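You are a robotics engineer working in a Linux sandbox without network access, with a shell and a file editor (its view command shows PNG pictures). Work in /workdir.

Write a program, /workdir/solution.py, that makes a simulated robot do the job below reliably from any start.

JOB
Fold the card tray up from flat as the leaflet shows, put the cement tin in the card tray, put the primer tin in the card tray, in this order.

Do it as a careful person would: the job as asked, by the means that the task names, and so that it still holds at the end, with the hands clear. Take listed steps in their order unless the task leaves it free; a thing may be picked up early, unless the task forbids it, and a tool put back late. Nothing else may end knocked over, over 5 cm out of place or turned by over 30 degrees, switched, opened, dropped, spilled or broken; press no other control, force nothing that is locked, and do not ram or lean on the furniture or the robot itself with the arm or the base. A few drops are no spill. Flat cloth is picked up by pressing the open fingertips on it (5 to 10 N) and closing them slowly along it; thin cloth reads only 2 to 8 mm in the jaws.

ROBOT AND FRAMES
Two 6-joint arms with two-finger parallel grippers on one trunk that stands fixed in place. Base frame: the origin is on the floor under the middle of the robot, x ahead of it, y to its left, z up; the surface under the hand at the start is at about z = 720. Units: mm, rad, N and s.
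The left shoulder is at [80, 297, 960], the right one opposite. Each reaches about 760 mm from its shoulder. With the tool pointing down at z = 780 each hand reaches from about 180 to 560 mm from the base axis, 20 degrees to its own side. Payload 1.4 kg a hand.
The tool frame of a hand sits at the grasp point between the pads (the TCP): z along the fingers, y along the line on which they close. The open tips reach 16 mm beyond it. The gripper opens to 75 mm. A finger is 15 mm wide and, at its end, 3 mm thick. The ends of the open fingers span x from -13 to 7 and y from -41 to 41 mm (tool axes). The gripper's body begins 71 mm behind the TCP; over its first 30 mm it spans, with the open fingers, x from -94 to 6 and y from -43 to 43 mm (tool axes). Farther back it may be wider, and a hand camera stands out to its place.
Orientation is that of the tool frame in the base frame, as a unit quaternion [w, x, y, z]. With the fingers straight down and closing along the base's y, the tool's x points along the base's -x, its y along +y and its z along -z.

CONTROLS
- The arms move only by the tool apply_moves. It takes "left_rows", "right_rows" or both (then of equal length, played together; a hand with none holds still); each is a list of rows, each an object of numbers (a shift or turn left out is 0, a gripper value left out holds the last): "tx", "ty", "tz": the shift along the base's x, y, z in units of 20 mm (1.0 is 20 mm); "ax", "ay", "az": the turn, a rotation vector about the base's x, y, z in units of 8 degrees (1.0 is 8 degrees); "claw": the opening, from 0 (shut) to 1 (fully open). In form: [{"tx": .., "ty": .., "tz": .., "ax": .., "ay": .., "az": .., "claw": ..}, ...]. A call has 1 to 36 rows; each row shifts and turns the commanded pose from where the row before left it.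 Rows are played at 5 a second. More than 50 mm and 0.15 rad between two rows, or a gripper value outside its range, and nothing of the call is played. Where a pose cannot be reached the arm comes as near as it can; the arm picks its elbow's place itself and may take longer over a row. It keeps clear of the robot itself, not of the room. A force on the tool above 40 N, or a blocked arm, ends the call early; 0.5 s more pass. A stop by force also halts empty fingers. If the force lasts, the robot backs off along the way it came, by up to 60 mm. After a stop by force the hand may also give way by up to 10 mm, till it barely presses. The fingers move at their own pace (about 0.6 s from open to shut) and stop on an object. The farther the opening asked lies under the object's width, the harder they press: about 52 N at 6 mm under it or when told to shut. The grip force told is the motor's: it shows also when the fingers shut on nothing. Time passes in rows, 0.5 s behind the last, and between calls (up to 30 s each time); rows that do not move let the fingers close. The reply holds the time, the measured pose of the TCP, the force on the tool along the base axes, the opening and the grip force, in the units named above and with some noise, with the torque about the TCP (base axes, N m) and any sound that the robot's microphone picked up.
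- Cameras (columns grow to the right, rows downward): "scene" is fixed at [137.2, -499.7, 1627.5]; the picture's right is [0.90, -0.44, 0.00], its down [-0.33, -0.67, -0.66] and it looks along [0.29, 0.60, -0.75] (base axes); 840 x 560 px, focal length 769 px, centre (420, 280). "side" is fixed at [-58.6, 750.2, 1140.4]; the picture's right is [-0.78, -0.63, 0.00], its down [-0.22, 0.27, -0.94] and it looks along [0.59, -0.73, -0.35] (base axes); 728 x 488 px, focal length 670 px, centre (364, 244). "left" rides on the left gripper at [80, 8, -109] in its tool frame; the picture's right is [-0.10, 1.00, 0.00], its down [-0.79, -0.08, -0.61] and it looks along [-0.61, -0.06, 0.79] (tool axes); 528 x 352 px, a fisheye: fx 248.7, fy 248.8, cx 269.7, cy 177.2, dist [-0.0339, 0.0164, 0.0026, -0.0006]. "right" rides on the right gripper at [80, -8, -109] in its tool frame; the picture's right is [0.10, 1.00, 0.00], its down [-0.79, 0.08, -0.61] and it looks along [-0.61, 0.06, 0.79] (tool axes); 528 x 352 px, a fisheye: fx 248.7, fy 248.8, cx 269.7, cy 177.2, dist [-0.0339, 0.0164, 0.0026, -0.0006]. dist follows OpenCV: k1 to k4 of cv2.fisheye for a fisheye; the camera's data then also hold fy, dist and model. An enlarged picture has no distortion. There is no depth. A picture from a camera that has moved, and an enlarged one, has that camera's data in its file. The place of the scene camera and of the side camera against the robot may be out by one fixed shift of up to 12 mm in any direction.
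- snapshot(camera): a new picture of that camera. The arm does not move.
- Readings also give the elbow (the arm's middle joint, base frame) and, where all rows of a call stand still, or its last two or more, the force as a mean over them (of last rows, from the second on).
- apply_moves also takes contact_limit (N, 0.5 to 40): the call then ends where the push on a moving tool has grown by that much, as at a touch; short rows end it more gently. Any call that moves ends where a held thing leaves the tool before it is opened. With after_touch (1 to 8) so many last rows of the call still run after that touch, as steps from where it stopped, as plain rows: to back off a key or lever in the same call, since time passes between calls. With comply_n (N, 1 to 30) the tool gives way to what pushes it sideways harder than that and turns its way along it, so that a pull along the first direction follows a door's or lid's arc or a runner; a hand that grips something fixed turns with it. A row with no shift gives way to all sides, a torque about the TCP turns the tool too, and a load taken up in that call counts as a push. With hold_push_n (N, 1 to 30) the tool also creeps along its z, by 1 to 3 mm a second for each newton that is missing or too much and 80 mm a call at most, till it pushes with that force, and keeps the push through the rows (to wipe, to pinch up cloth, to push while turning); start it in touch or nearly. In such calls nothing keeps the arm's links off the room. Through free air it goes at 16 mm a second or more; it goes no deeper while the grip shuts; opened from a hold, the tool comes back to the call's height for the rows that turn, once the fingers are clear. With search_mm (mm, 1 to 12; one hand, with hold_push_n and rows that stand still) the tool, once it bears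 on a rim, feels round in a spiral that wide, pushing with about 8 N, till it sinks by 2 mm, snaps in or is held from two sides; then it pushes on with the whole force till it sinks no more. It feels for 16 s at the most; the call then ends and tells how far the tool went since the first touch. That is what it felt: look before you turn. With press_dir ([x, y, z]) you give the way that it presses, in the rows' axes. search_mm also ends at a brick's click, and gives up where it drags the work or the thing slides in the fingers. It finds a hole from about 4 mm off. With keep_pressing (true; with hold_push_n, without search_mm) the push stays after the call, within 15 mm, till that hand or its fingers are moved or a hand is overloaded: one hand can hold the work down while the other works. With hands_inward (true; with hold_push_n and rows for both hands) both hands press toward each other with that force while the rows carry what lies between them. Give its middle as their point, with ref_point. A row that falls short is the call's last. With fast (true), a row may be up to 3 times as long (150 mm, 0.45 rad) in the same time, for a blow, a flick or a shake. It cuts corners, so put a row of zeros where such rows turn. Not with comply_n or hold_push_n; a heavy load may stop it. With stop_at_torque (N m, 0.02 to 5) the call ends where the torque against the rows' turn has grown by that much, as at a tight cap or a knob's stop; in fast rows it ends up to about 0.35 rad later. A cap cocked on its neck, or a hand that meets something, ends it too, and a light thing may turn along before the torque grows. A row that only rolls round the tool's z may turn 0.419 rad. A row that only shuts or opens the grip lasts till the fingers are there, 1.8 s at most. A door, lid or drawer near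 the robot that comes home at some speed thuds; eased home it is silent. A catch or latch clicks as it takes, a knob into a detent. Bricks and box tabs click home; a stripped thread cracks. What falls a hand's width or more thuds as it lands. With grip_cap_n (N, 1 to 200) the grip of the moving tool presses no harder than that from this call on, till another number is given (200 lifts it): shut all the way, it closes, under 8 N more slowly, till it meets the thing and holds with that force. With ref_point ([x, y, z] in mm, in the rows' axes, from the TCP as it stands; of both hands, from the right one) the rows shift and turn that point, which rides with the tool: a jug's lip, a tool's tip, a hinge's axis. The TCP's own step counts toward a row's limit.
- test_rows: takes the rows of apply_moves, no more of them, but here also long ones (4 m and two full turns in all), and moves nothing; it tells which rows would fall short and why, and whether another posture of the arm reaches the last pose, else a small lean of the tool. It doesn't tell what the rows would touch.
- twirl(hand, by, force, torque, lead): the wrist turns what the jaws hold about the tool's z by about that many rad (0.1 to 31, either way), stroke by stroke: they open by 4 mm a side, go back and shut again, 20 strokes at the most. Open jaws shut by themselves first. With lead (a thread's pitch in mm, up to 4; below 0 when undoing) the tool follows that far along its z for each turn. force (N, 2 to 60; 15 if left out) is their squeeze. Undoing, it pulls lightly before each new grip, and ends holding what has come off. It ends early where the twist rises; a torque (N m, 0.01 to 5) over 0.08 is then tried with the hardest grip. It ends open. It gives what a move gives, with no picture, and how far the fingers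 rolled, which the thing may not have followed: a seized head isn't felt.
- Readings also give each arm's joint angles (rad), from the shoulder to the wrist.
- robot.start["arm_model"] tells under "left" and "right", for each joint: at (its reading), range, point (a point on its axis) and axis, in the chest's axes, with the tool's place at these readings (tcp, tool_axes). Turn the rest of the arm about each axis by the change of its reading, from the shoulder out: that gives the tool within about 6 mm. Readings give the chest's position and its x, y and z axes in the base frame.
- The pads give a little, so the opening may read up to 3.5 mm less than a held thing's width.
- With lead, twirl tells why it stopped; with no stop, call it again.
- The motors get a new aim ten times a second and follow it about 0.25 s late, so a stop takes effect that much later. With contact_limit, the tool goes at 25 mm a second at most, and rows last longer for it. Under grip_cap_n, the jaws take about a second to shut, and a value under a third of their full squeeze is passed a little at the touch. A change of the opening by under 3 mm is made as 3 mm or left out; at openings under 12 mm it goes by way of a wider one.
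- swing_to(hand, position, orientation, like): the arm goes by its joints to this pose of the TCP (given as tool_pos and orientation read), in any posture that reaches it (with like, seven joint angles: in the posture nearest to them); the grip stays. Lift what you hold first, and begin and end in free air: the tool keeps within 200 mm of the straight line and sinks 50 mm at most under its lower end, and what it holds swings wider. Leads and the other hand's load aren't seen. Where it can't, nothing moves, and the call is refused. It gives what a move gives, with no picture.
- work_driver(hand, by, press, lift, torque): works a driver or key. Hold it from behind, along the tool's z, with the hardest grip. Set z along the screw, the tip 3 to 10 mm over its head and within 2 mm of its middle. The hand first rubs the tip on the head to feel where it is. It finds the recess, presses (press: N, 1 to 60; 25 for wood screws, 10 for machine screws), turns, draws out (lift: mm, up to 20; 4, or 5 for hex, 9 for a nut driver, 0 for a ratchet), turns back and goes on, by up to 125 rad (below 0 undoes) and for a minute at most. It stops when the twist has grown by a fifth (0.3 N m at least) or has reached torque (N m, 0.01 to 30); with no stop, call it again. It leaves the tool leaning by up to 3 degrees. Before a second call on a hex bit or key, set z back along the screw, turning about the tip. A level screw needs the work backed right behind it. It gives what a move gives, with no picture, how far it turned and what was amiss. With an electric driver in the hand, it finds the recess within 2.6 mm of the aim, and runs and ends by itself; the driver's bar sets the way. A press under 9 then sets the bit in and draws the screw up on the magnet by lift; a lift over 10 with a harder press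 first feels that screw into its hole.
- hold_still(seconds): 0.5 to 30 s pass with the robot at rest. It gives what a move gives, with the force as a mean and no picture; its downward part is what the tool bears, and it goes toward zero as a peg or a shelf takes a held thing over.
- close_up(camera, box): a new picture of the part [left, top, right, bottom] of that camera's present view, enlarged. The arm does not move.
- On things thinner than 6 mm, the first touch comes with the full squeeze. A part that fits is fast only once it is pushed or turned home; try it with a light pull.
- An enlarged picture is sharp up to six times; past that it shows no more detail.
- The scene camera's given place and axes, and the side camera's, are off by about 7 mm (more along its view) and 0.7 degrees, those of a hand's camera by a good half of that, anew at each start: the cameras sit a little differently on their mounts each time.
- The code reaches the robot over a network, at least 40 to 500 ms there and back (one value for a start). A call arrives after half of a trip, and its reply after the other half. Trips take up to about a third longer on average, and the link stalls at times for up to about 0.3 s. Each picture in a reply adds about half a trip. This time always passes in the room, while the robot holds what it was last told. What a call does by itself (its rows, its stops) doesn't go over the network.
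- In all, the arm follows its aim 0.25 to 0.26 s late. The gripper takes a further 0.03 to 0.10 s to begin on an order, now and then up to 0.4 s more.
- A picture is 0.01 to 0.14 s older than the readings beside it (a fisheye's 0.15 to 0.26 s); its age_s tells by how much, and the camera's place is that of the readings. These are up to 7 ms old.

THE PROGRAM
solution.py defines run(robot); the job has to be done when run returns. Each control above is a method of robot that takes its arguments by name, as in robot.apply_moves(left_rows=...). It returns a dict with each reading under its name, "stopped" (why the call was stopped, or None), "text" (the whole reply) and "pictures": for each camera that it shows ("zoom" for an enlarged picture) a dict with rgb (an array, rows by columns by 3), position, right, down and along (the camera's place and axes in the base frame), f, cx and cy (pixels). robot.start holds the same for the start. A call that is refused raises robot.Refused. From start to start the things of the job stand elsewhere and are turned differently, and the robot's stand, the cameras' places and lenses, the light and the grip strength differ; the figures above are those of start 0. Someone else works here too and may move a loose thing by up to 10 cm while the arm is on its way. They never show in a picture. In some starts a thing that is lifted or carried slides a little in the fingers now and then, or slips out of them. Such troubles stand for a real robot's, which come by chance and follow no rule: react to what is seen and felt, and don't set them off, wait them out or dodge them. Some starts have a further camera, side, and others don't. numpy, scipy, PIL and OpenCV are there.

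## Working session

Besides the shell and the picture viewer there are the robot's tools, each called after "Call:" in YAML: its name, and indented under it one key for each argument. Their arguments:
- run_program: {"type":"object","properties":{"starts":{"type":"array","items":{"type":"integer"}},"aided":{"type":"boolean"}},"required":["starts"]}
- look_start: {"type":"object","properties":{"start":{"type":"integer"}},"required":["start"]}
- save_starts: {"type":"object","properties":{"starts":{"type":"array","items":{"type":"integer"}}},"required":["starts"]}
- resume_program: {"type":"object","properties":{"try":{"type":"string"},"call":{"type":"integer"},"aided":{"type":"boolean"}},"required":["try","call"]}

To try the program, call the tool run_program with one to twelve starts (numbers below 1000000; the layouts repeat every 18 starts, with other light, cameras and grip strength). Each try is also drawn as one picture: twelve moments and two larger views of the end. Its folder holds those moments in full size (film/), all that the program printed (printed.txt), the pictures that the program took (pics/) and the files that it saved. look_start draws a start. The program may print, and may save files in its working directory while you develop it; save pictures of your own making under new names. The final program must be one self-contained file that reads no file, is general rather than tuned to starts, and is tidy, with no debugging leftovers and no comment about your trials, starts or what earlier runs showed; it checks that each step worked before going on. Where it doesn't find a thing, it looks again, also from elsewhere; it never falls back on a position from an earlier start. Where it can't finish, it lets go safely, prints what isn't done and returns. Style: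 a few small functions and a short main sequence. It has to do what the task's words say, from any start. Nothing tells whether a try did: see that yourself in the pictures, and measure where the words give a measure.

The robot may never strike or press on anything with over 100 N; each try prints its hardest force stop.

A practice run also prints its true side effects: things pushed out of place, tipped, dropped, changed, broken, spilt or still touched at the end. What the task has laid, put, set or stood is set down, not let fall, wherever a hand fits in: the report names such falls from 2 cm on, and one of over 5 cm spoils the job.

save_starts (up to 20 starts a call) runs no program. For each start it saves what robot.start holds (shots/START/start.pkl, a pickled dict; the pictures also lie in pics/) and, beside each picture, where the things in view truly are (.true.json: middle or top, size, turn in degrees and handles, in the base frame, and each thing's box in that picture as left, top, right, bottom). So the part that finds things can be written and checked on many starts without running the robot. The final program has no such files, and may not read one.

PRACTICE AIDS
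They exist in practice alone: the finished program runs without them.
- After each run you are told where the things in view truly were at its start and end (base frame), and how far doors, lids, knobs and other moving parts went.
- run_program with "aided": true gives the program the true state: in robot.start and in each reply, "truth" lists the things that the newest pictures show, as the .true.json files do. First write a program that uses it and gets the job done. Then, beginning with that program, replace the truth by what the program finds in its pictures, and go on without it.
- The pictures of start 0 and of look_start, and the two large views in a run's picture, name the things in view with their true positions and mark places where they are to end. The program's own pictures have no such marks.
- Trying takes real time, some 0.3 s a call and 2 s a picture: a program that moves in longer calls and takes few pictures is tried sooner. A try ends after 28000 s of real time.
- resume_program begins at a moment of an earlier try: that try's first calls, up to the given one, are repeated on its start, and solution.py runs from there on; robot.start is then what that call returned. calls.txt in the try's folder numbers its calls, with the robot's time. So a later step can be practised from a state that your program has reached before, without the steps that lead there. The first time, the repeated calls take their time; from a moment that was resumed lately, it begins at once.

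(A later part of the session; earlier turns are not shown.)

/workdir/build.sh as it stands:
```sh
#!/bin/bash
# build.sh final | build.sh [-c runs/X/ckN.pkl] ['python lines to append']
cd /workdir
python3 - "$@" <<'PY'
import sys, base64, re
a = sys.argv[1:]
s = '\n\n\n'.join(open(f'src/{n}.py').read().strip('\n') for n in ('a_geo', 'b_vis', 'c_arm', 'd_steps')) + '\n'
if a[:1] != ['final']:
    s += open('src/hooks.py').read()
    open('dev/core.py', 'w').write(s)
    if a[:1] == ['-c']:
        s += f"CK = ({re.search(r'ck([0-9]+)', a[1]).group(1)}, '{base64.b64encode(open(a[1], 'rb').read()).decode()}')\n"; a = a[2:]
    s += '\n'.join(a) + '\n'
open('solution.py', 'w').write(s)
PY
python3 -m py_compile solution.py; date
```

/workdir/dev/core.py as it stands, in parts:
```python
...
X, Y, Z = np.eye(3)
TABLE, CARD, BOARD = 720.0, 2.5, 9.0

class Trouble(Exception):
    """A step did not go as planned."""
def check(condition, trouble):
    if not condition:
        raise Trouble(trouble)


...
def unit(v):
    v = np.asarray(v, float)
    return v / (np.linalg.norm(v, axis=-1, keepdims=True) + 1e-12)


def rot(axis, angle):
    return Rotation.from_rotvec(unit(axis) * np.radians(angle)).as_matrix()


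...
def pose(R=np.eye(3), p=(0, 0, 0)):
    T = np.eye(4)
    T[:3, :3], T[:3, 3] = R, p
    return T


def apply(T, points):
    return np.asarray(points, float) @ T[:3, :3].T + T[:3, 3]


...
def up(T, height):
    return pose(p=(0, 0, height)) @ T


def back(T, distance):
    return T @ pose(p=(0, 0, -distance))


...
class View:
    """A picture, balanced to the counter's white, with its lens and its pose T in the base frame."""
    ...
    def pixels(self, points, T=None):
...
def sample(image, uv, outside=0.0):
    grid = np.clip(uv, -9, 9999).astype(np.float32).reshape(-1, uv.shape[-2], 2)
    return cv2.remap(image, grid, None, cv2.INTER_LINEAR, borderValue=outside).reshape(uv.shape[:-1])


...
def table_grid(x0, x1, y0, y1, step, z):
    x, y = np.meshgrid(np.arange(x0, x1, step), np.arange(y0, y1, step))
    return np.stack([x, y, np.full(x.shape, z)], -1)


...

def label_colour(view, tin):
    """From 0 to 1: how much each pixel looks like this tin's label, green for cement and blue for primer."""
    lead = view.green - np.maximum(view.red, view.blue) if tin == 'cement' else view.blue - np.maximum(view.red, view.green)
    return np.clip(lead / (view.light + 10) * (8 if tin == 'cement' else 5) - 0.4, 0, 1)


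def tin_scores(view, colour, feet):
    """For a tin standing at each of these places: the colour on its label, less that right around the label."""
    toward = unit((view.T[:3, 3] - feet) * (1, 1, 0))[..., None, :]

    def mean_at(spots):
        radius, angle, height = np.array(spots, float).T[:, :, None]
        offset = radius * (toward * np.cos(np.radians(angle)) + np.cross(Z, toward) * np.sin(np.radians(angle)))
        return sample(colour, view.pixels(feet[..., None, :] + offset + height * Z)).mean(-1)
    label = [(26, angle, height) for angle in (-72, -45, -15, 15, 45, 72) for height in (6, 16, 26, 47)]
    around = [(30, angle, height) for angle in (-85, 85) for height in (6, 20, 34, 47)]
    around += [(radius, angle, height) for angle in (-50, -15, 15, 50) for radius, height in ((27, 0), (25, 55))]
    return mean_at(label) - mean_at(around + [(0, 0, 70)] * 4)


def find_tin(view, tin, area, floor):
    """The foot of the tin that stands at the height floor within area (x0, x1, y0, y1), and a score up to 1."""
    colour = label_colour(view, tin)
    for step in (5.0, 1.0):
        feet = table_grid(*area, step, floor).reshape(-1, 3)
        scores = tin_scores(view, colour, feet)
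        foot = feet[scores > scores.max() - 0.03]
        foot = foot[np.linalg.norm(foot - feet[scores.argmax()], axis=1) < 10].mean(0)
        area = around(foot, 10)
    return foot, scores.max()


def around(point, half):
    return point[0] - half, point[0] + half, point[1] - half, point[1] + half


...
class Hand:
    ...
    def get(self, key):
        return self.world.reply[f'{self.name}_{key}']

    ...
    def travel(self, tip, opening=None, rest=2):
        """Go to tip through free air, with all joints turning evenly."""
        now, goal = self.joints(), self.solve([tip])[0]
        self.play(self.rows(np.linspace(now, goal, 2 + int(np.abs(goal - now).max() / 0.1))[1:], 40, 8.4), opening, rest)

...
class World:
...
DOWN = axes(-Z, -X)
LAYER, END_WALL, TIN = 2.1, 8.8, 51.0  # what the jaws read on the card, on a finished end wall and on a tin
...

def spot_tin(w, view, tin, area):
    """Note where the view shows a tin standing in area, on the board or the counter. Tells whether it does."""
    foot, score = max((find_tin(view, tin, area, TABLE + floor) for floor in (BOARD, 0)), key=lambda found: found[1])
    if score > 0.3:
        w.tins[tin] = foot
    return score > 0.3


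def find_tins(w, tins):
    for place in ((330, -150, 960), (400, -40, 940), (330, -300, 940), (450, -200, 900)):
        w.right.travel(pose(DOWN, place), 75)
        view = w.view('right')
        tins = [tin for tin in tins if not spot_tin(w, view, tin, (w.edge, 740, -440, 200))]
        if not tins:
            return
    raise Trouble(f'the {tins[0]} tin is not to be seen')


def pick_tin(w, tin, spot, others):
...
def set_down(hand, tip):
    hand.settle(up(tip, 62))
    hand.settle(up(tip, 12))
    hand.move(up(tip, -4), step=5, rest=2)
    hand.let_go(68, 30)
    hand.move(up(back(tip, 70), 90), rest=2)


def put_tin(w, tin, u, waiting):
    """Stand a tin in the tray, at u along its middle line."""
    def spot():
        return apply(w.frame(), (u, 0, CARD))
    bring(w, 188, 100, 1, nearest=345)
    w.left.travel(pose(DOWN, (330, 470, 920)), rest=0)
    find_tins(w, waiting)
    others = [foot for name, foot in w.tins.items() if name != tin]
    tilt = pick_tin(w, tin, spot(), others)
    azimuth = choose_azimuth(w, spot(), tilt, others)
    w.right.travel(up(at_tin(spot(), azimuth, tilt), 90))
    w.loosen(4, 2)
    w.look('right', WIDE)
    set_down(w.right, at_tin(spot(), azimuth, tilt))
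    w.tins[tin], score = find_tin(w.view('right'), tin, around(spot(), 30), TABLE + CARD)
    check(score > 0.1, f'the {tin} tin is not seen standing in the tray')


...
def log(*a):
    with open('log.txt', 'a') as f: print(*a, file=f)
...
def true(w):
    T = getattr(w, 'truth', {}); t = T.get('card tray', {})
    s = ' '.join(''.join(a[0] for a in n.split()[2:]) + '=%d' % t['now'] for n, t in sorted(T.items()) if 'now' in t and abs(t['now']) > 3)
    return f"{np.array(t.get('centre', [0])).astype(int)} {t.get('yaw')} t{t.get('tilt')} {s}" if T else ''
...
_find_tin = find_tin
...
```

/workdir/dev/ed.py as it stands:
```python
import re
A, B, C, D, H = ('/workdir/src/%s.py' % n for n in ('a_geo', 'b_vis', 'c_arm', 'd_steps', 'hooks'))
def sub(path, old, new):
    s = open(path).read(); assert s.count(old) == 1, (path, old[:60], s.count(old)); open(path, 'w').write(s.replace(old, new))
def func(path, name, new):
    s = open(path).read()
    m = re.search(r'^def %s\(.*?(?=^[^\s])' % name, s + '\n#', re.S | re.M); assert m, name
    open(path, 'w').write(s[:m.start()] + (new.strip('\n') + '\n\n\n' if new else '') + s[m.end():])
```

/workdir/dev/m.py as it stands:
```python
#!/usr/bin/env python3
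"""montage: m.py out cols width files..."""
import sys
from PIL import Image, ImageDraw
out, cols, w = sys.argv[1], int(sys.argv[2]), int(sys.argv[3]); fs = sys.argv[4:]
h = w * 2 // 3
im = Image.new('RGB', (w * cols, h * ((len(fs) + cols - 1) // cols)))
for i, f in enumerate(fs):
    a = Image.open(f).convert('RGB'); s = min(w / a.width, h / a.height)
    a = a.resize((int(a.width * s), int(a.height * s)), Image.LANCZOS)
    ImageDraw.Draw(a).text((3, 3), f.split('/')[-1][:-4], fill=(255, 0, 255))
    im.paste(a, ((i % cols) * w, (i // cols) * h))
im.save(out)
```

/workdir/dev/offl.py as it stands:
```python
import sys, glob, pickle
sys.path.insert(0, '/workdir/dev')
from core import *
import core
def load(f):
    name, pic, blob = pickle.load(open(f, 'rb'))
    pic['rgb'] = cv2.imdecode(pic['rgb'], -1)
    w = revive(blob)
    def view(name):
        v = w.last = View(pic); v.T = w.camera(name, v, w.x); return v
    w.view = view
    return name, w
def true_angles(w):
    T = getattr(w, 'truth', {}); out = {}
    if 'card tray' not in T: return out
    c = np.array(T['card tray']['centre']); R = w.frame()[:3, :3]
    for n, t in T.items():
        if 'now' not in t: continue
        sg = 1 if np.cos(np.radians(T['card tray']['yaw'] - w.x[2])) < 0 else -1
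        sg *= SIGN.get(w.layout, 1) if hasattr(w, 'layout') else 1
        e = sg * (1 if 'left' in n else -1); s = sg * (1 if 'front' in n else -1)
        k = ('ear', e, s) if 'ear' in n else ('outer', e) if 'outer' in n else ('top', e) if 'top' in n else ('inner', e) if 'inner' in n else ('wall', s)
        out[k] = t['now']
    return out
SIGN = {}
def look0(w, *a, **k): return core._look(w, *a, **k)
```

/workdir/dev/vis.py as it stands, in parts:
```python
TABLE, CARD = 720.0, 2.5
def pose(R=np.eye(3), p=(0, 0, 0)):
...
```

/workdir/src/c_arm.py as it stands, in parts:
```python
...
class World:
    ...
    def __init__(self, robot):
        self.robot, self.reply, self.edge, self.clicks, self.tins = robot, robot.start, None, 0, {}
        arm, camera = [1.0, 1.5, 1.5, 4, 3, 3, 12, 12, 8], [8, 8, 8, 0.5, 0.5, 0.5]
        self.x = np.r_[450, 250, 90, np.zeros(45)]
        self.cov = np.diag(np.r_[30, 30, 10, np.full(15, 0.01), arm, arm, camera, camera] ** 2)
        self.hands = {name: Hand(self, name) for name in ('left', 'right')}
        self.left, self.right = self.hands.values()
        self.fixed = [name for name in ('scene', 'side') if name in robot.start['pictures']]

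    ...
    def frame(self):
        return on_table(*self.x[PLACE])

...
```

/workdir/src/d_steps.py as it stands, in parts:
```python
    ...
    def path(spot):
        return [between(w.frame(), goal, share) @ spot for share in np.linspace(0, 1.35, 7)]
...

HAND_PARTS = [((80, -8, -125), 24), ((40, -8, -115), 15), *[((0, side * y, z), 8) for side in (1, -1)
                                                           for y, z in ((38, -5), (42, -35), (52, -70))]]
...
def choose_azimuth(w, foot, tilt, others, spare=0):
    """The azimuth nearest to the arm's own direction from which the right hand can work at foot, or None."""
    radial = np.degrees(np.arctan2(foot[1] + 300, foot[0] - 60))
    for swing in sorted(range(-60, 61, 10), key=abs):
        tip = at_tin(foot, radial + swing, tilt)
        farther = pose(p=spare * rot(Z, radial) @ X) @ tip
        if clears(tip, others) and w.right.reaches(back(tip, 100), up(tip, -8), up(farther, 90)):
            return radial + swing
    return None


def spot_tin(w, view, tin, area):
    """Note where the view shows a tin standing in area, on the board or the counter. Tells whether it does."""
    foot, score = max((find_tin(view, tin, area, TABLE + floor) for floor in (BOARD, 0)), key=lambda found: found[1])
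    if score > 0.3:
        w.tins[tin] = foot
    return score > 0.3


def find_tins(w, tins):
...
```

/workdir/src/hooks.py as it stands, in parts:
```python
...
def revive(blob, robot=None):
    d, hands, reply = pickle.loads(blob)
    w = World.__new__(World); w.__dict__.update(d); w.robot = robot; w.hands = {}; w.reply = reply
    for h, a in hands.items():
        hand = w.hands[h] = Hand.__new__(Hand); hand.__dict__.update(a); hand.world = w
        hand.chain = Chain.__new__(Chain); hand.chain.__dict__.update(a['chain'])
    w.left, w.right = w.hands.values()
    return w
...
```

```bash
cd /workdir && cut -c1-130 runs/051_start17/log.txt | tail -48; python3 dev/m.py /tmp/m.png 3 520 $(ls runs/051_start17/pics/*right.png | tail -5) $(ls runs/051_start17/film/* | tail -1)
```

```text
457 702s l 7  -> [-41. 126.  17.] [ -0.  -1. -57.] F [1. 1. 1.] o 2.1 
458 704s l 3 [19] -> [ 0. 52. 17.] [  0.  -1. -57.] F [ 1. -0.  1.] o 19.0 
459 706s l 7 [36] -> [ 4. 56. 88.] [  1.  -0. -57.] F [ 2.  0. -2.] o 35.9 
460 712s l 26 [75] -> [131.  -0.  98.] [ -0.  -0. -57.] F [ 1. -1. -0.] o 74.9 
461 LOOK l  agree 0.94 cpu 0.2 [351.3 190.5 100.6] w+=89 w-=90 e++=89 e+-=89 o+=90 t+=88 i+=92 e-+=89 e--=89 o-=89 t-=88 i-=92 | t
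462 717s l 21  -> [278. -30. 199.] [  0.   0. -57.] F [2. 1. 0.] o 74.9 
463 718s r 3 [75] -> [-330.   83.  238.] [ -0.  -0. -57.] F [ 0. -0.  1.] o 74.6 
   TIN cement 729.0 [ 473.8 -128.6  729. ] 0.57
   TIN cement 720.0 [ 479.2 -127.8  720. ] 0.6
   TIN primer 729.0 [ 537.7 -360.5  729. ] 0.41
   TIN primer 720.0 [ 546.1 -365.9  720. ] 0.41
465 722s r 15 [75] -> [-345.  -20.  110.] [  7. -32. -47.] F [1. 0. 0.] o 74.6 
   TIN cement 729.0 [ 477.7 -131.2  729. ] 0.59
   TIN cement 720.0 [ 486.9 -128.1  720. ] 0.73
467 724s r 4 [75] -> [-342.  -50.   74.] [  7. -32. -47.] F [-2. -1.  1.] o 74.6 
   TIN cement 729.0 [ 476.9 -130.3  729. ] 0.59
   TIN cement 720.0 [ 486.9 -128.1  720. ] 0.77
469 725s r 3  -> [-339.  -64.   54.] [  7. -32. -47.] F [-1. -1.  2.] o 74.6 
470 726s r 2  -> [-339.  -70.   56.] [  7. -33. -47.] F [-0. -0.  0.] o 74.6 
471 728s r 4  -> [-336.  -85.   30.] [  7. -33. -47.] F [-2. -1.  0.] o 74.6 
472 730s r 3 [0] -> [-336.  -87.   31.] [  7. -33. -47.] F [-1. -2.  0.] o 50.7 
473 732s r 8  -> [-338.  -82.  110.] [  6. -31. -48.] F [-1.  0. -4.] o 50.7 
474 736s r 16  -> [ 35.  -4. 116.] [ 25. -20. -47.] F [-1. -2. -1.] o 50.7 
475 LOOK r  agree 0.92 cpu 0.3 [353.6 189.8 100.9] w+=88 w-=90 e++=89 e+-=89 o+=90 t+=88 i+=92 e-+=89 e--=89 o-=89 t-=88 i-=92 | t
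476 737s r 3  -> [36. -4. 91.] [ 25. -21. -47.] F [-0.  1. -1.] o 50.7 
477 738s r 2  -> [36. -7. 89.] [ 25. -21. -47.] F [ 1.  4. -1.] o 50.7 
478 740s r 5  -> [36. -7. 44.] [ 25. -21. -47.] F [-0.  1. -0.] o 50.7 
479 741s r 2  -> [36. -6. 43.] [ 25. -21. -47.] F [ 2.  4. -1.] o 50.7 
480 743s r 6  -> [38. -7. 29.] [ 25. -21. -47.] F [-0.  1.  0.] o 50.7 
481 744s r 3 [59] -> [39. -9. 31.] [ 26. -21. -47.] F [-1. -1. -0.] o 59.8 
482 746s r 7 [68] -> [ 18.   7. 100.] [ 26. -22. -46.] F [-3. -3. -1.] o 67.6 
483 748s r 6  -> [ 10.  16. 178.] [ 26. -21. -46.] F [ 1.  0. -1.] o 67.6 
   TIN cement 722.5 [346.8 217.2 722.5] 0.42
===== put_tin ('primer', -52, ['primer'])
485 749s l 1  -> [280. -29. 199.] [ -0.   0. -57.] F [-0. -2. -0.] o 74.9 
486 753s r 18 [75] -> [-326.   81.  243.] [ -0.  -1. -57.] F [ 0. -0.  0.] o 74.6 
   TIN primer 729.0 [ 537.  -351.6  729. ] 0.44
   TIN primer 720.0 [ 544.9 -356.8  720. ] 0.44
488 756s r 11 [75] -> [-554.  -54.  136.] [ -8. -24. -51.] F [0. 0. 0.] o 74.6 
   TIN primer 729.0 [ 561.4 -341.1  729. ] 0.49
   TIN primer 720.0 [ 552.1 -338.5  720. ] 0.36
490 758s r 5 [75] -> [-554.  -94.   94.] [ -7. -24. -51.] F [-2. -0.  0.] o 74.6 
   TIN primer 729.0 [ 562.4 -341.3  729. ] 0.47
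   TIN primer 720.0 [ 571.5 -342.5  720. ] 0.44
492 759s r 3  -> [-557. -104.   71.] [ -7. -24. -52.] F [-1.  0.  0.] o 74.6 
493 760s r 2  -> [-559. -105.   66.] [ -7. -23. -52.] F [-1. -1. -1.] o 74.6 
494 761s r 4  -> [-563. -115.   39.] [ -7. -23. -52.] F [-1.  0.  1.] o 74.6 
495 765s r 3 [0] -> [-563. -116.   38.] [ -7. -23. -52.] F [-1.  1.  1.] o 0.0 
```

View /tmp/m.png

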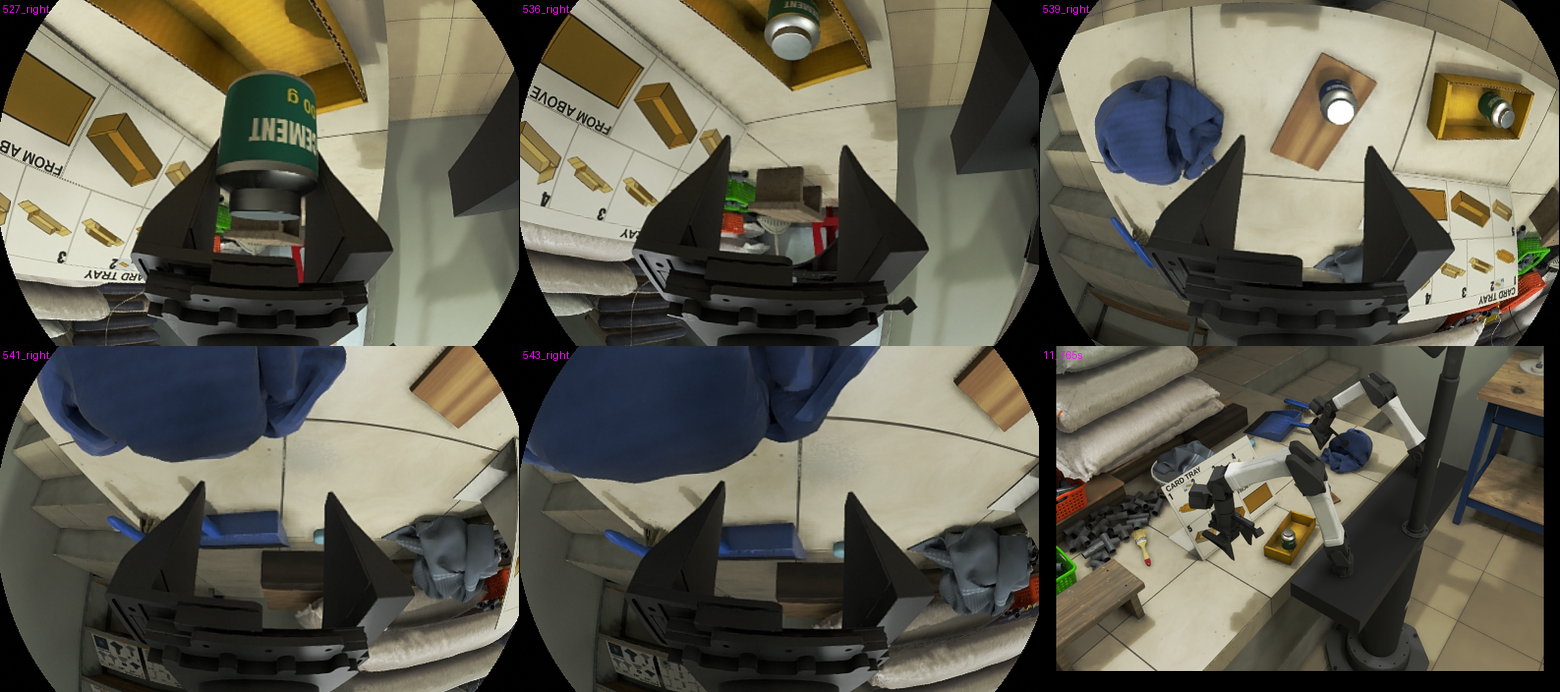

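```bash
cd /workdir && ls runs/051_start17/*.pkl | tr '\n' ' '; cat > dev/t_tin2.py <<'E'
import sys, json; sys.path.insert(0,'dev')
from offl import *
ims=[]
for f,feet in (('runs/051_start17/v468.pkl',[(477,-130.3,729),(385,-93,729)]),('runs/051_start17/v464.pkl',[(477,-128,729),(385,-93,729)])):
    name,w=load(f); v=w.view(name); S=4
    im=cv2.resize(v.lens['rgb'][...,::-1],None,fx=S,fy=S,interpolation=cv2.INTER_CUBIC)
    a=np.radians(np.arange(0,361,10)); ring=np.c_[np.cos(a),np.sin(a),0*a]
    for foot in feet:
        for r,h in ((26,0),(26,45),(26,50),(16,59),(16,70)):
            uv=v.pixels(np.array(foot)+ring*r+h*Z)
            cv2.polylines(im,[np.round((uv+.5)*S).astype(np.int32)],False,(255,0,255),1)
    c=(v.pixels(np.mean(feet,0)+35*Z)*S).astype(int); W=520 if len(ims)==0 else 260
    x0,y0=max(0,c[0]-W),max(0,c[1]-W*2//3)
    ims.append(cv2.resize(im[y0:y0+W*4//3,x0:x0+2*W],(900,600)))
cv2.imwrite('/tmp/m.png',np.hstack(ims))
E
python3 dev/t_tin2.py
```

```text
runs/051_start17/ck11.pkl runs/051_start17/v452.pkl runs/051_start17/v461.pkl runs/051_start17/v464.pkl runs/051_start17/v466.pkl runs/051_start17/v468.pkl runs/051_start17/v475.pkl runs/051_start17/v484.pkl runs/051_start17/v487.pkl runs/051_start17/v489.pkl runs/051_start17/v491.pkl 
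```

View /tmp/m.png

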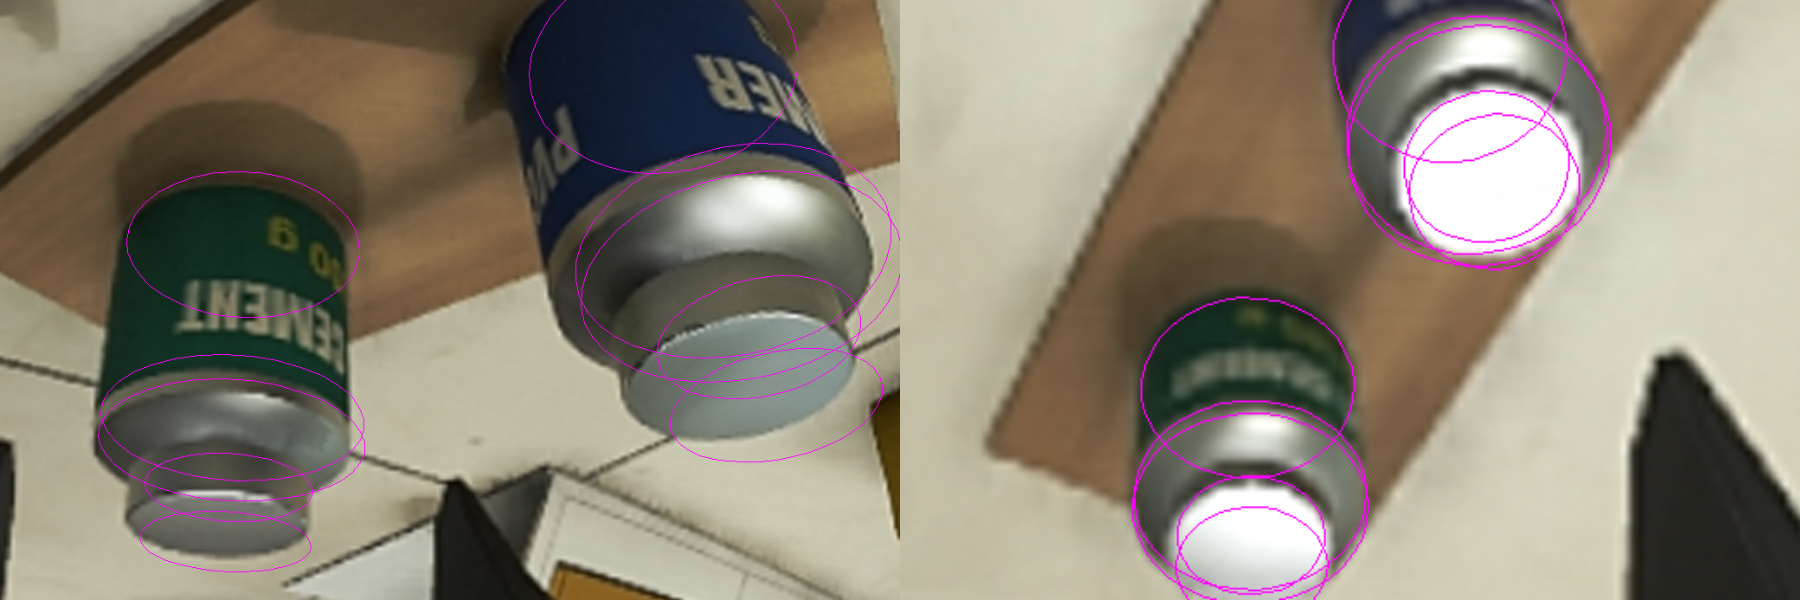

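```bash
cd /workdir && python3 - <<'E'
import sys; sys.path.insert(0,'dev')
from ed import *
func(B, 'label_colour', '''
def label_colour(view, tin, distance):
    """From 0 to 1: how much each pixel looks like this tin's label, green for cement and blue for primer.

    Patches that are too wide for a tin at this distance are left out."""
    lead = view.green - np.maximum(view.red, view.blue) if tin == 'cement' else view.blue - np.maximum(view.red, view.green)
    colour = np.clip(lead / (view.light + 10) * (8 if tin == 'cement' else 5) - 0.4, 0, 1)
    disc = cv2.getStructuringElement(cv2.MORPH_ELLIPSE, (int(32 * view.lens['f'] / distance) * 2 + 1,) * 2)
    wide = cv2.morphologyEx(cv2.medianBlur(np.uint8(colour > 0.3), 9), cv2.MORPH_OPEN, disc)
    return colour * (cv2.dilate(wide, np.ones((9, 9))) == 0)
''')
func(B, 'tin_scores', '''
def tin_scores(view, colour, feet):
    """For a tin standing at each of these places: the colour on its label, less that right around the label."""
    toward = unit((view.T[:3, 3] - feet) * (1, 1, 0))[..., None, :]

    def mean_at(spots):
        radius, angle, height = np.array(spots, float).T[:, :, None]
        offset = radius * (toward * np.cos(np.radians(angle)) + np.cross(Z, toward) * np.sin(np.radians(angle)))
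        return sample(colour, view.pixels(feet[..., None, :] + offset + height * Z)).mean(-1)
    label = [(26, angle, height) for angle in (-62, -40, -14, 14, 40, 62) for height in (5.5, 9, 18, 28, 45, 48.5)]
    sides = [[(radius, angle, height) for radius in (27.5, 31) for height in (6, 20, 34, 47)] for angle in (-78, 78)]
    rims = [[(26, angle, height) for angle in (-45, -15, 15, 45) for height in pair] for pair in ((2, -2), (52, 56))]
    spills = np.array([mean_at(spots) for spots in sides + rims])
    return mean_at(label) - 0.6 * spills.mean(0) - 0.4 * spills.max(0)
''')
func(B, 'find_tin', '''
def find_tin(view, tin, area):
    """The foot of the tin that stands within area (x0, x1, y0, y1), on the board or lower, and a score up to 1."""
    feet = table_grid(*area, 5.0, TABLE + 5).reshape(-1, 3)
    colour = label_colour(view, tin, np.linalg.norm(feet + 40 * Z - view.T[:3, 3], axis=1).min())
    foot = feet[tin_scores(view, colour, feet).argmax()]
    feet = np.concatenate([table_grid(*around(foot, 14), 1.5, TABLE + h).reshape(-1, 3) for h in range(-7, 18, 2)])
    scores = tin_scores(view, colour, feet) - 0.04 * ((feet[:, 2] - foot[2]) / 10) ** 2
    return feet[scores > scores.max() - 0.015].mean(0), scores.max()
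''')
func(D, 'spot_tin', '''
def spot_tin(w, view, tin, area, least=0.3):
    """Note where the view shows a tin standing in area. Tells whether it does."""
    foot, score = find_tin(view, tin, area)
    if score > least:
        w.tins[tin] = foot
    return score > least
''')
func(D, 'find_tins', '''
def find_tins(w, tins):
    for y, azimuth in ((-130, 0), (-280, 35), (0, -25), (-80, 45)):
        w.right.travel(pose(rot(Z, azimuth) @ rot(Y, -20) @ DOWN, (370, y, 900)), 75)
        view = w.view('right')
        tins = [tin for tin in tins if not spot_tin(w, view, tin, (w.edge, 740, -440, 300))]
        if not tins:
            return
    raise Trouble(f'the {tins[0]} tin is not to be seen')
''')
sub(D, '''    w.tins[tin], score = find_tin(w.view('right'), tin, around(spot(), 30), TABLE + CARD)
    check(score > 0.1, f'the {tin} tin is not seen standing in the tray')
''', '''    check(spot_tin(w, w.view('right'), tin, around(spot(), 25), 0.15), f'the {tin} tin is not seen standing in the tray')
''')
sub(D, "up(tip, -4), step=5", "up(tip, -6), step=5")
sub(D, "up(back(tip, 70), 90), rest=2", "up(back(tip, 100), 60), rest=2")
sub(A, "TABLE, CARD, BOARD = 720.0, 2.5, 9.0", "TABLE, CARD = 720.0, 2.5")
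sub(H, '''def find_tin(view, tin, area, floor):
    r = _find_tin(view, tin, area, floor); log('   TIN', tin, floor, r[0],''', '''def find_tin(view, tin, area):
    r = _find_tin(view, tin, area); log('   TIN', tin, r[0],''')
E
./build.sh; cat > dev/t_tin3.py <<'E'
import sys, json, time; sys.path.insert(0,'dev')
from offl import *
import core
ft=core._find_tin
for n,area in ((464,None),(466,around((475,-130),25)),(468,around((475,-130),25)),(484,around((346,217),25)),(487,None),(489,around((540,-350),25))):
    name,w=load(f'runs/051_start17/v{n}.pkl'); v=w.view(name); t=time.time()
    print(n,[(r[0],round(float(r[1]),2)) for r in (ft(v,tin,area or (250,740,-440,300)) for tin in ('cement','primer'))], round(time.time()-t,1))
for s in range(18):
    st=pickle.load(open(f'shots/{s}/start.pkl','rb')); T={}
    for f in glob.glob(f'shots/{s}/pics/*.true.json'):
        J=json.load(open(f)); J=J if isinstance(J,list) else J.get('things',J)
        for t in J: T[t['name']]=t
    o=''
    for cam in ('right','scene'):
      v=View(st['pictures'][cam])
      for tin in ('cement','primer'):
        foot,sc=ft(v,tin,(250,740,-440,300)); c=np.array(T[tin+' tin'].get('centre'))
        o+=f' | {cam[0]} {tin[0]} {np.linalg.norm((foot-c)[:2]):4.0f} {sc:.2f}'
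    print(s,o)
E
python3 dev/t_tin3.py
```

```text
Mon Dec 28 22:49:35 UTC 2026
464 [(array([ 479. , -128.2,  720. ]), 0.55), (array([383. , -92.5, 723. ]), 0.38)] 0.4
466 [(array([ 484., -129.,  723.]), 0.81), (array([ 449.5, -155.5,  725. ]), 0.0)] 0.1
468 [(array([ 484.8, -129. ,  722. ]), 0.78), (array([ 489.6, -110.4,  725.1]), 0.0)] 0.2
484 [(array([347. , 215.2, 716. ]), 0.42), (array([351.4, 229. , 725.5]), 0.02)] 0.1
487 [(array([335. , 208.5, 720.3]), 0.56), (array([381., -94., 725.]), 0.36)] 0.3
489 [(array([ 514.5, -375.5,  725. ]), 0.0), (array([ 514.5, -375.5,  725. ]), 0.0)] 0.1
0  | r c   35 0.50 | r p   39 0.33 | s c   53 0.00 | s p   17 0.52
1  | r c   35 0.64 | r p   41 0.66 | s c  151 0.01 | s p   14 0.74
2  | r c    7 0.62 | r p   11 0.44 | s c    3 0.61 | s p    1 0.81
3  | r c   19 0.41 | r p   16 0.60 | s c   17 0.30 | s p  274 0.28
4  | r c   17 0.72 | r p   21 0.46 | s c   15 0.68 | s p  275 0.32
5  | r c    3 0.59 | r p  202 0.47 | s c   57 0.26 | s p   54 0.45
6  | r c   29 0.28 | r p   32 0.51 | s c   33 0.71 | s p   39 0.74
7  | r c   12 0.71 | r p   19 0.66 | s c   20 0.60 | s p   19 0.52
8  | r c   18 0.60 | r p   20 0.46 | s c   20 0.15 | s p    4 0.53
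9  | r c   41 0.57 | r p   31 0.42 | s c    3 0.54 | s p    4 0.32
10  | r c   31 0.59 | r p   19 0.53 | s c   14 0.73 | s p   18 0.70
11  | r c   28 0.62 | r p  439 0.02 | s c   22 0.02 | s p  273 0.27
12  | r c   13 0.60 | r p   14 0.35 | s c   10 0.61 | s p   11 0.54
13  | r c   20 0.57 | r p   17 0.59 | s c   23 0.72 | s p   24 0.66
14  | r c   37 0.24 | r p   26 0.56 | s c   45 0.05 | s p   40 0.54
15  | r c   13 0.74 | r p   14 0.67 | s c   30 0.85 | s p   31 0.73
16  | r c  201 0.00 | r p   42 0.47 | s c  314 0.02 | s p  315 0.01
17  | r c   14 0.69 | r p   16 0.76 | s c   42 0.53 | s p   40 0.33
```

```bash
cd /workdir && python3 - <<'E'
import sys; sys.path.insert(0,'dev')
from ed import *
func(D, 'find_tins', '''
def find_tins(w, tins):
    """Look for these tins from one place after another, each time beginning with the next."""
    for _ in LOOKOUTS:
        y, azimuth = LOOKOUTS[w.searches % len(LOOKOUTS)]
        w.searches += 1
        w.right.travel(pose(rot(Z, azimuth) @ rot(Y, -20) @ DOWN, (370, y, 900)), 75)
        view = w.view('right')
        tins = [tin for tin in tins if not spot_tin(w, view, tin, (w.edge, 740, -440, 300))]
        if not tins:
            return
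    raise Trouble(f'the {tins[0]} tin is not to be seen')
''')
sub(D, "HAND_PARTS = ", "LOOKOUTS = [(-130, 0), (-220, 25), (-20, -20), (-80, 45)]  # the right hand's y and azimuth\nHAND_PARTS = ")
sub(C, "self.robot, self.reply, self.edge, self.clicks, self.tins = robot, robot.start, None, 0, {}", "self.robot, self.reply, self.clicks, self.searches = robot, robot.start, 0, 0\n        self.edge, self.tins, self.picked = None, {}, None")
sub(D, "up(tip, -6), step=5", "up(tip, -9), step=5")
sub(D, "up(tip, -8), up(farther", "up(tip, -10), up(farther")
sub(H, "w.robot = robot; w.hands = {}", "w.searches = d.get('searches', 0); w.robot = robot; w.hands = {}")
E
./build.sh -c runs/048_start17/ck10.pkl 'ONCE=True'
```

```text
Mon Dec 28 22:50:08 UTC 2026
```

Call:
resume_program:
  try: "048_start17"
  call: 450
  aided: true

```text
start 17: the program ran to its end; ended at 786 s after 61 calls; force stops 0; side effects: none; picture: runs/052_start17/film.png
truly, at the start (base frame, mm): card tray middle [421.0, 262.0, 721.0], turned -91.0 degrees; cement tin middle [475.0, -132.0, 764.0], turned 69.0 degrees; card tray inside top [425.0, 262.0, 723.0], turned -91.0 degrees; primer tin middle [382.0, -96.0, 764.0], turned 69.0 degrees; blue t-shirt middle [463.0, -406.0, 765.0], its own corners (two of the hem, then the upper outer ends) [[563.0, -450.0, 722.0], [530.0, -431.0, 721.0], [560.0, -366.0, 750.0], [560.0, -381.0, 724.0]], the middle of its top edge [405.0, -384.0, 798.0], 12% lying open; card tray front wall middle [345.0, 263.0, 721.0], turned to -0.0 degrees (shut 90.0, open 0.0); card tray right front ear middle [345.0, 136.0, 721.0], turned to 0.0 degrees (shut 90.0, open 0.0); card tray right outer wall middle [419.0, 129.0, 721.0], turned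 to 0.0 degrees (shut 90.0, open 0.0); card tray right wall top middle [418.0, 102.0, 721.0], turned to -0.0 degrees (shut 90.0, open 0.0); card tray left front ear middle [349.0, 390.0, 721.0], turned to 0.0 degrees (shut 90.0, open 0.0); card tray right inner wall middle [418.0, 75.0, 721.0], turned to -0.0 degrees (shut 90.0, open 0.0); card tray back wall middle [497.0, 260.0, 721.0], turned to -0.0 degrees (shut 90.0, open 0.0); card tray right back ear middle [493.0, 133.0, 721.0], turned to 0.0 degrees (shut 90.0, open 0.0); card tray left outer wall middle [423.0, 394.0, 721.0], turned to 0.0 degrees (shut 90.0, open 0.0); card tray left wall top middle [424.0, 421.0, 721.0], turned to -0.0 degrees (shut 90.0, open 0.0); card tray left back ear middle [497.0, 387.0, 721.0], turned to 0.0 degrees (shut 90.0, open 0.0)
truly, at the end (base frame, mm): card tray middle [349.0, 185.0, 721.0], turned -80.0 degrees; cement tin middle [344.0, 215.0, 758.0], turned 108.0 degrees; card tray inside top [353.0, 186.0, 723.0], turned -80.0 degrees; primer tin middle [358.0, 130.0, 758.0], turned 92.0 degrees; card tray left wall top middle [331.0, 289.0, 769.0], turned to 91.9 degrees (shut 90.0, open 0.0); tin board middle [429.0, -114.0, 724.0], turned 69.0 degrees; card tray left outer wall middle [330.0, 292.0, 746.0], turned to 89.4 degrees (shut 90.0, open 0.0); card tray left inner wall middle [331.0, 285.0, 746.0], turned to 87.2 degrees (shut 90.0, open 0.0); card tray right wall top middle [367.0, 82.0, 769.0], turned to 91.9 degrees (shut 90.0, open 0.0); card tray right outer wall middle [367.0, 79.0, 746.0], turned to 89.4 degrees (shut 90.0, open 0.0); card tray right inner wall middle [366.0, 86.0, 746.0], turned to 87.2 degrees (shut 90.0, open 0.0); card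 tray right back ear middle [396.0, 87.0, 744.0], turned to 89.4 degrees (shut 90.0, open 0.0); card tray back wall middle [400.0, 194.0, 746.0], turned to 89.3 degrees (shut 90.0, open 0.0); card tray front wall middle [298.0, 177.0, 746.0], turned to 89.8 degrees (shut 90.0, open 0.0); blue t-shirt middle [463.0, -406.0, 765.0], its own corners (two of the hem, then the upper outer ends) [[563.0, -450.0, 722.0], [530.0, -431.0, 721.0], [560.0, -366.0, 750.0], [560.0, -381.0, 724.0]], the middle of its top edge [405.0, -384.0, 798.0], 12% lying open; leaflet middle [631.0, 233.0, 853.0], turned -92.0 degrees
truly, parts that move: card tray front wall turns from 90 (shut) to 0 (open) degrees: -0 at the start, -0 to 89.8 on the way, 89.8 at the end; card tray right front ear turns from 90 (shut) to 0 (open) degrees: 0 at the start, 0 to 89.4 on the way, 89.4 at the end; card tray right outer wall turns from 90 (shut) to 0 (open) degrees: 0 at the start, 0 to 89.4 on the way, 89.4 at the end; card tray right wall top turns from 90 (shut) to 0 (open) degrees: -0 at the start, -0 to 91.9 on the way, 91.9 at the end; card tray left front ear turns from 90 (shut) to 0 (open) degrees: 0 at the start, 0 to 89.4 on the way, 89.4 at the end; card tray right inner wall turns from 90 (shut) to 0 (open) degrees: -0 at the start, -0 to 87.2 on the way, 87.2 at the end; card tray back wall turns from 90 (shut) to 0 (open) degrees: -0 at the start, -0 to 89.3 on the way, 89.3 at the end; card tray right back ear turns from 90 (shut) to 0 (open) degrees: 0 at the start, 0 to 89.4 on the way, 89.4 at the end
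put_tin cement 30 ok call 484 748s
put_tin primer -52 ok call 507 780s
```

```bash
cd /workdir && grep -E "TIN|LOOK" runs/052_start17/log.txt | cut -c1-70; python3 dev/m.py /tmp/m.png 2 560 $(ls runs/052_start17/pics/*right.png | tail -1) $(ls runs/052_start17/film/* | tail -1); ./build.sh 'WATCH=("close_first_end","close_second_end")'
```

```text
452 LOOK l  agree 0.87 cpu 0.2 [395.5 267.  112.8] w+=90 w-=90 e++=89 
461 LOOK l  agree 0.94 cpu 0.3 [352.6 191.9 100.3] w+=89 w-=90 e++=89 
   TIN cement [ 484.  -127.5  719. ] 0.69
   TIN primer [386.5 -92.5 723. ] 0.55
   TIN cement [ 485.2 -129.2  721. ] 0.79
   TIN cement [ 485. -129.  722.] 0.77
475 LOOK r  agree 0.90 cpu 0.3 [354.8 191.4 100.5] w+=89 w-=90 e++=89 
   TIN cement [352.5 224.4 715. ] 0.72
   TIN primer [387.5 -92.  717. ] 0.7
   TIN primer [388.5 -91.5 721. ] 0.8
   TIN primer [388.7 -91.  722. ] 0.83
498 LOOK r  agree 0.90 cpu 0.3 [354.1 188.7 101.3] w+=89 w-=90 e++=89 
   TIN primer [361.6 131.4 723.9] 0.15
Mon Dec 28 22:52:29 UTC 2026
```

View /tmp/m.png

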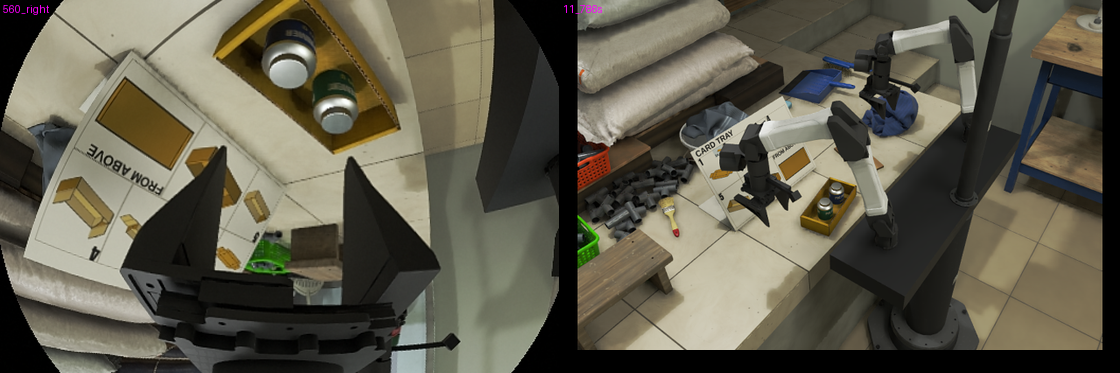

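```bash
cd /workdir && python3 - <<'E'
import sys; sys.path.insert(0,'dev')
from ed import *
sub(B, "def around(point", '''def shows_tin(view, foot):
    """Whether the bare metal top of a tin that stands at foot hides the card behind it."""
    top = [foot + rot(Z, angle) @ (radius, 0, h) for angle in range(0, 360, 30) for radius, h in ((8, 70), (15, 55))]
    return (sample(view.yellow, view.pixels(top), 1) < 0.4).mean() > 0.8


def around(point''')
sub(D, '''    check(spot_tin(w, w.view('right'), tin, around(spot(), 25), 0.15), f'the {tin} tin is not seen standing in the tray')
''', '''    w.tins[tin] = spot()
    check(shows_tin(w.view('right'), spot()), f'the {tin} tin is not seen standing in the tray')
''')
func(D, 'spot_tin', '''
def spot_tin(w, view, tin, area):
    """Note where the view shows a tin standing in area. Tells whether it does."""
    foot, score = find_tin(view, tin, area)
    if score > 0.3:
        w.tins[tin] = foot
    return score > 0.3
''')
E
./build.sh 'WATCH=("close_first_end","close_second_end")'; cat > /tmp/t.py <<'E'
import sys; sys.path.insert(0,'dev')
from offl import *
for n in (484,507):
    name,w=load(f'runs/052_start17/v{n}.pkl'); v=w.view(name)
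    print([shows_tin(v,apply(w.frame(),(u,0,CARD))) for u in (30,-52)])
E
python3 /tmp/t.py
```

```text
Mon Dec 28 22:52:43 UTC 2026
[np.True_, np.False_]
[np.True_, np.True_]
```

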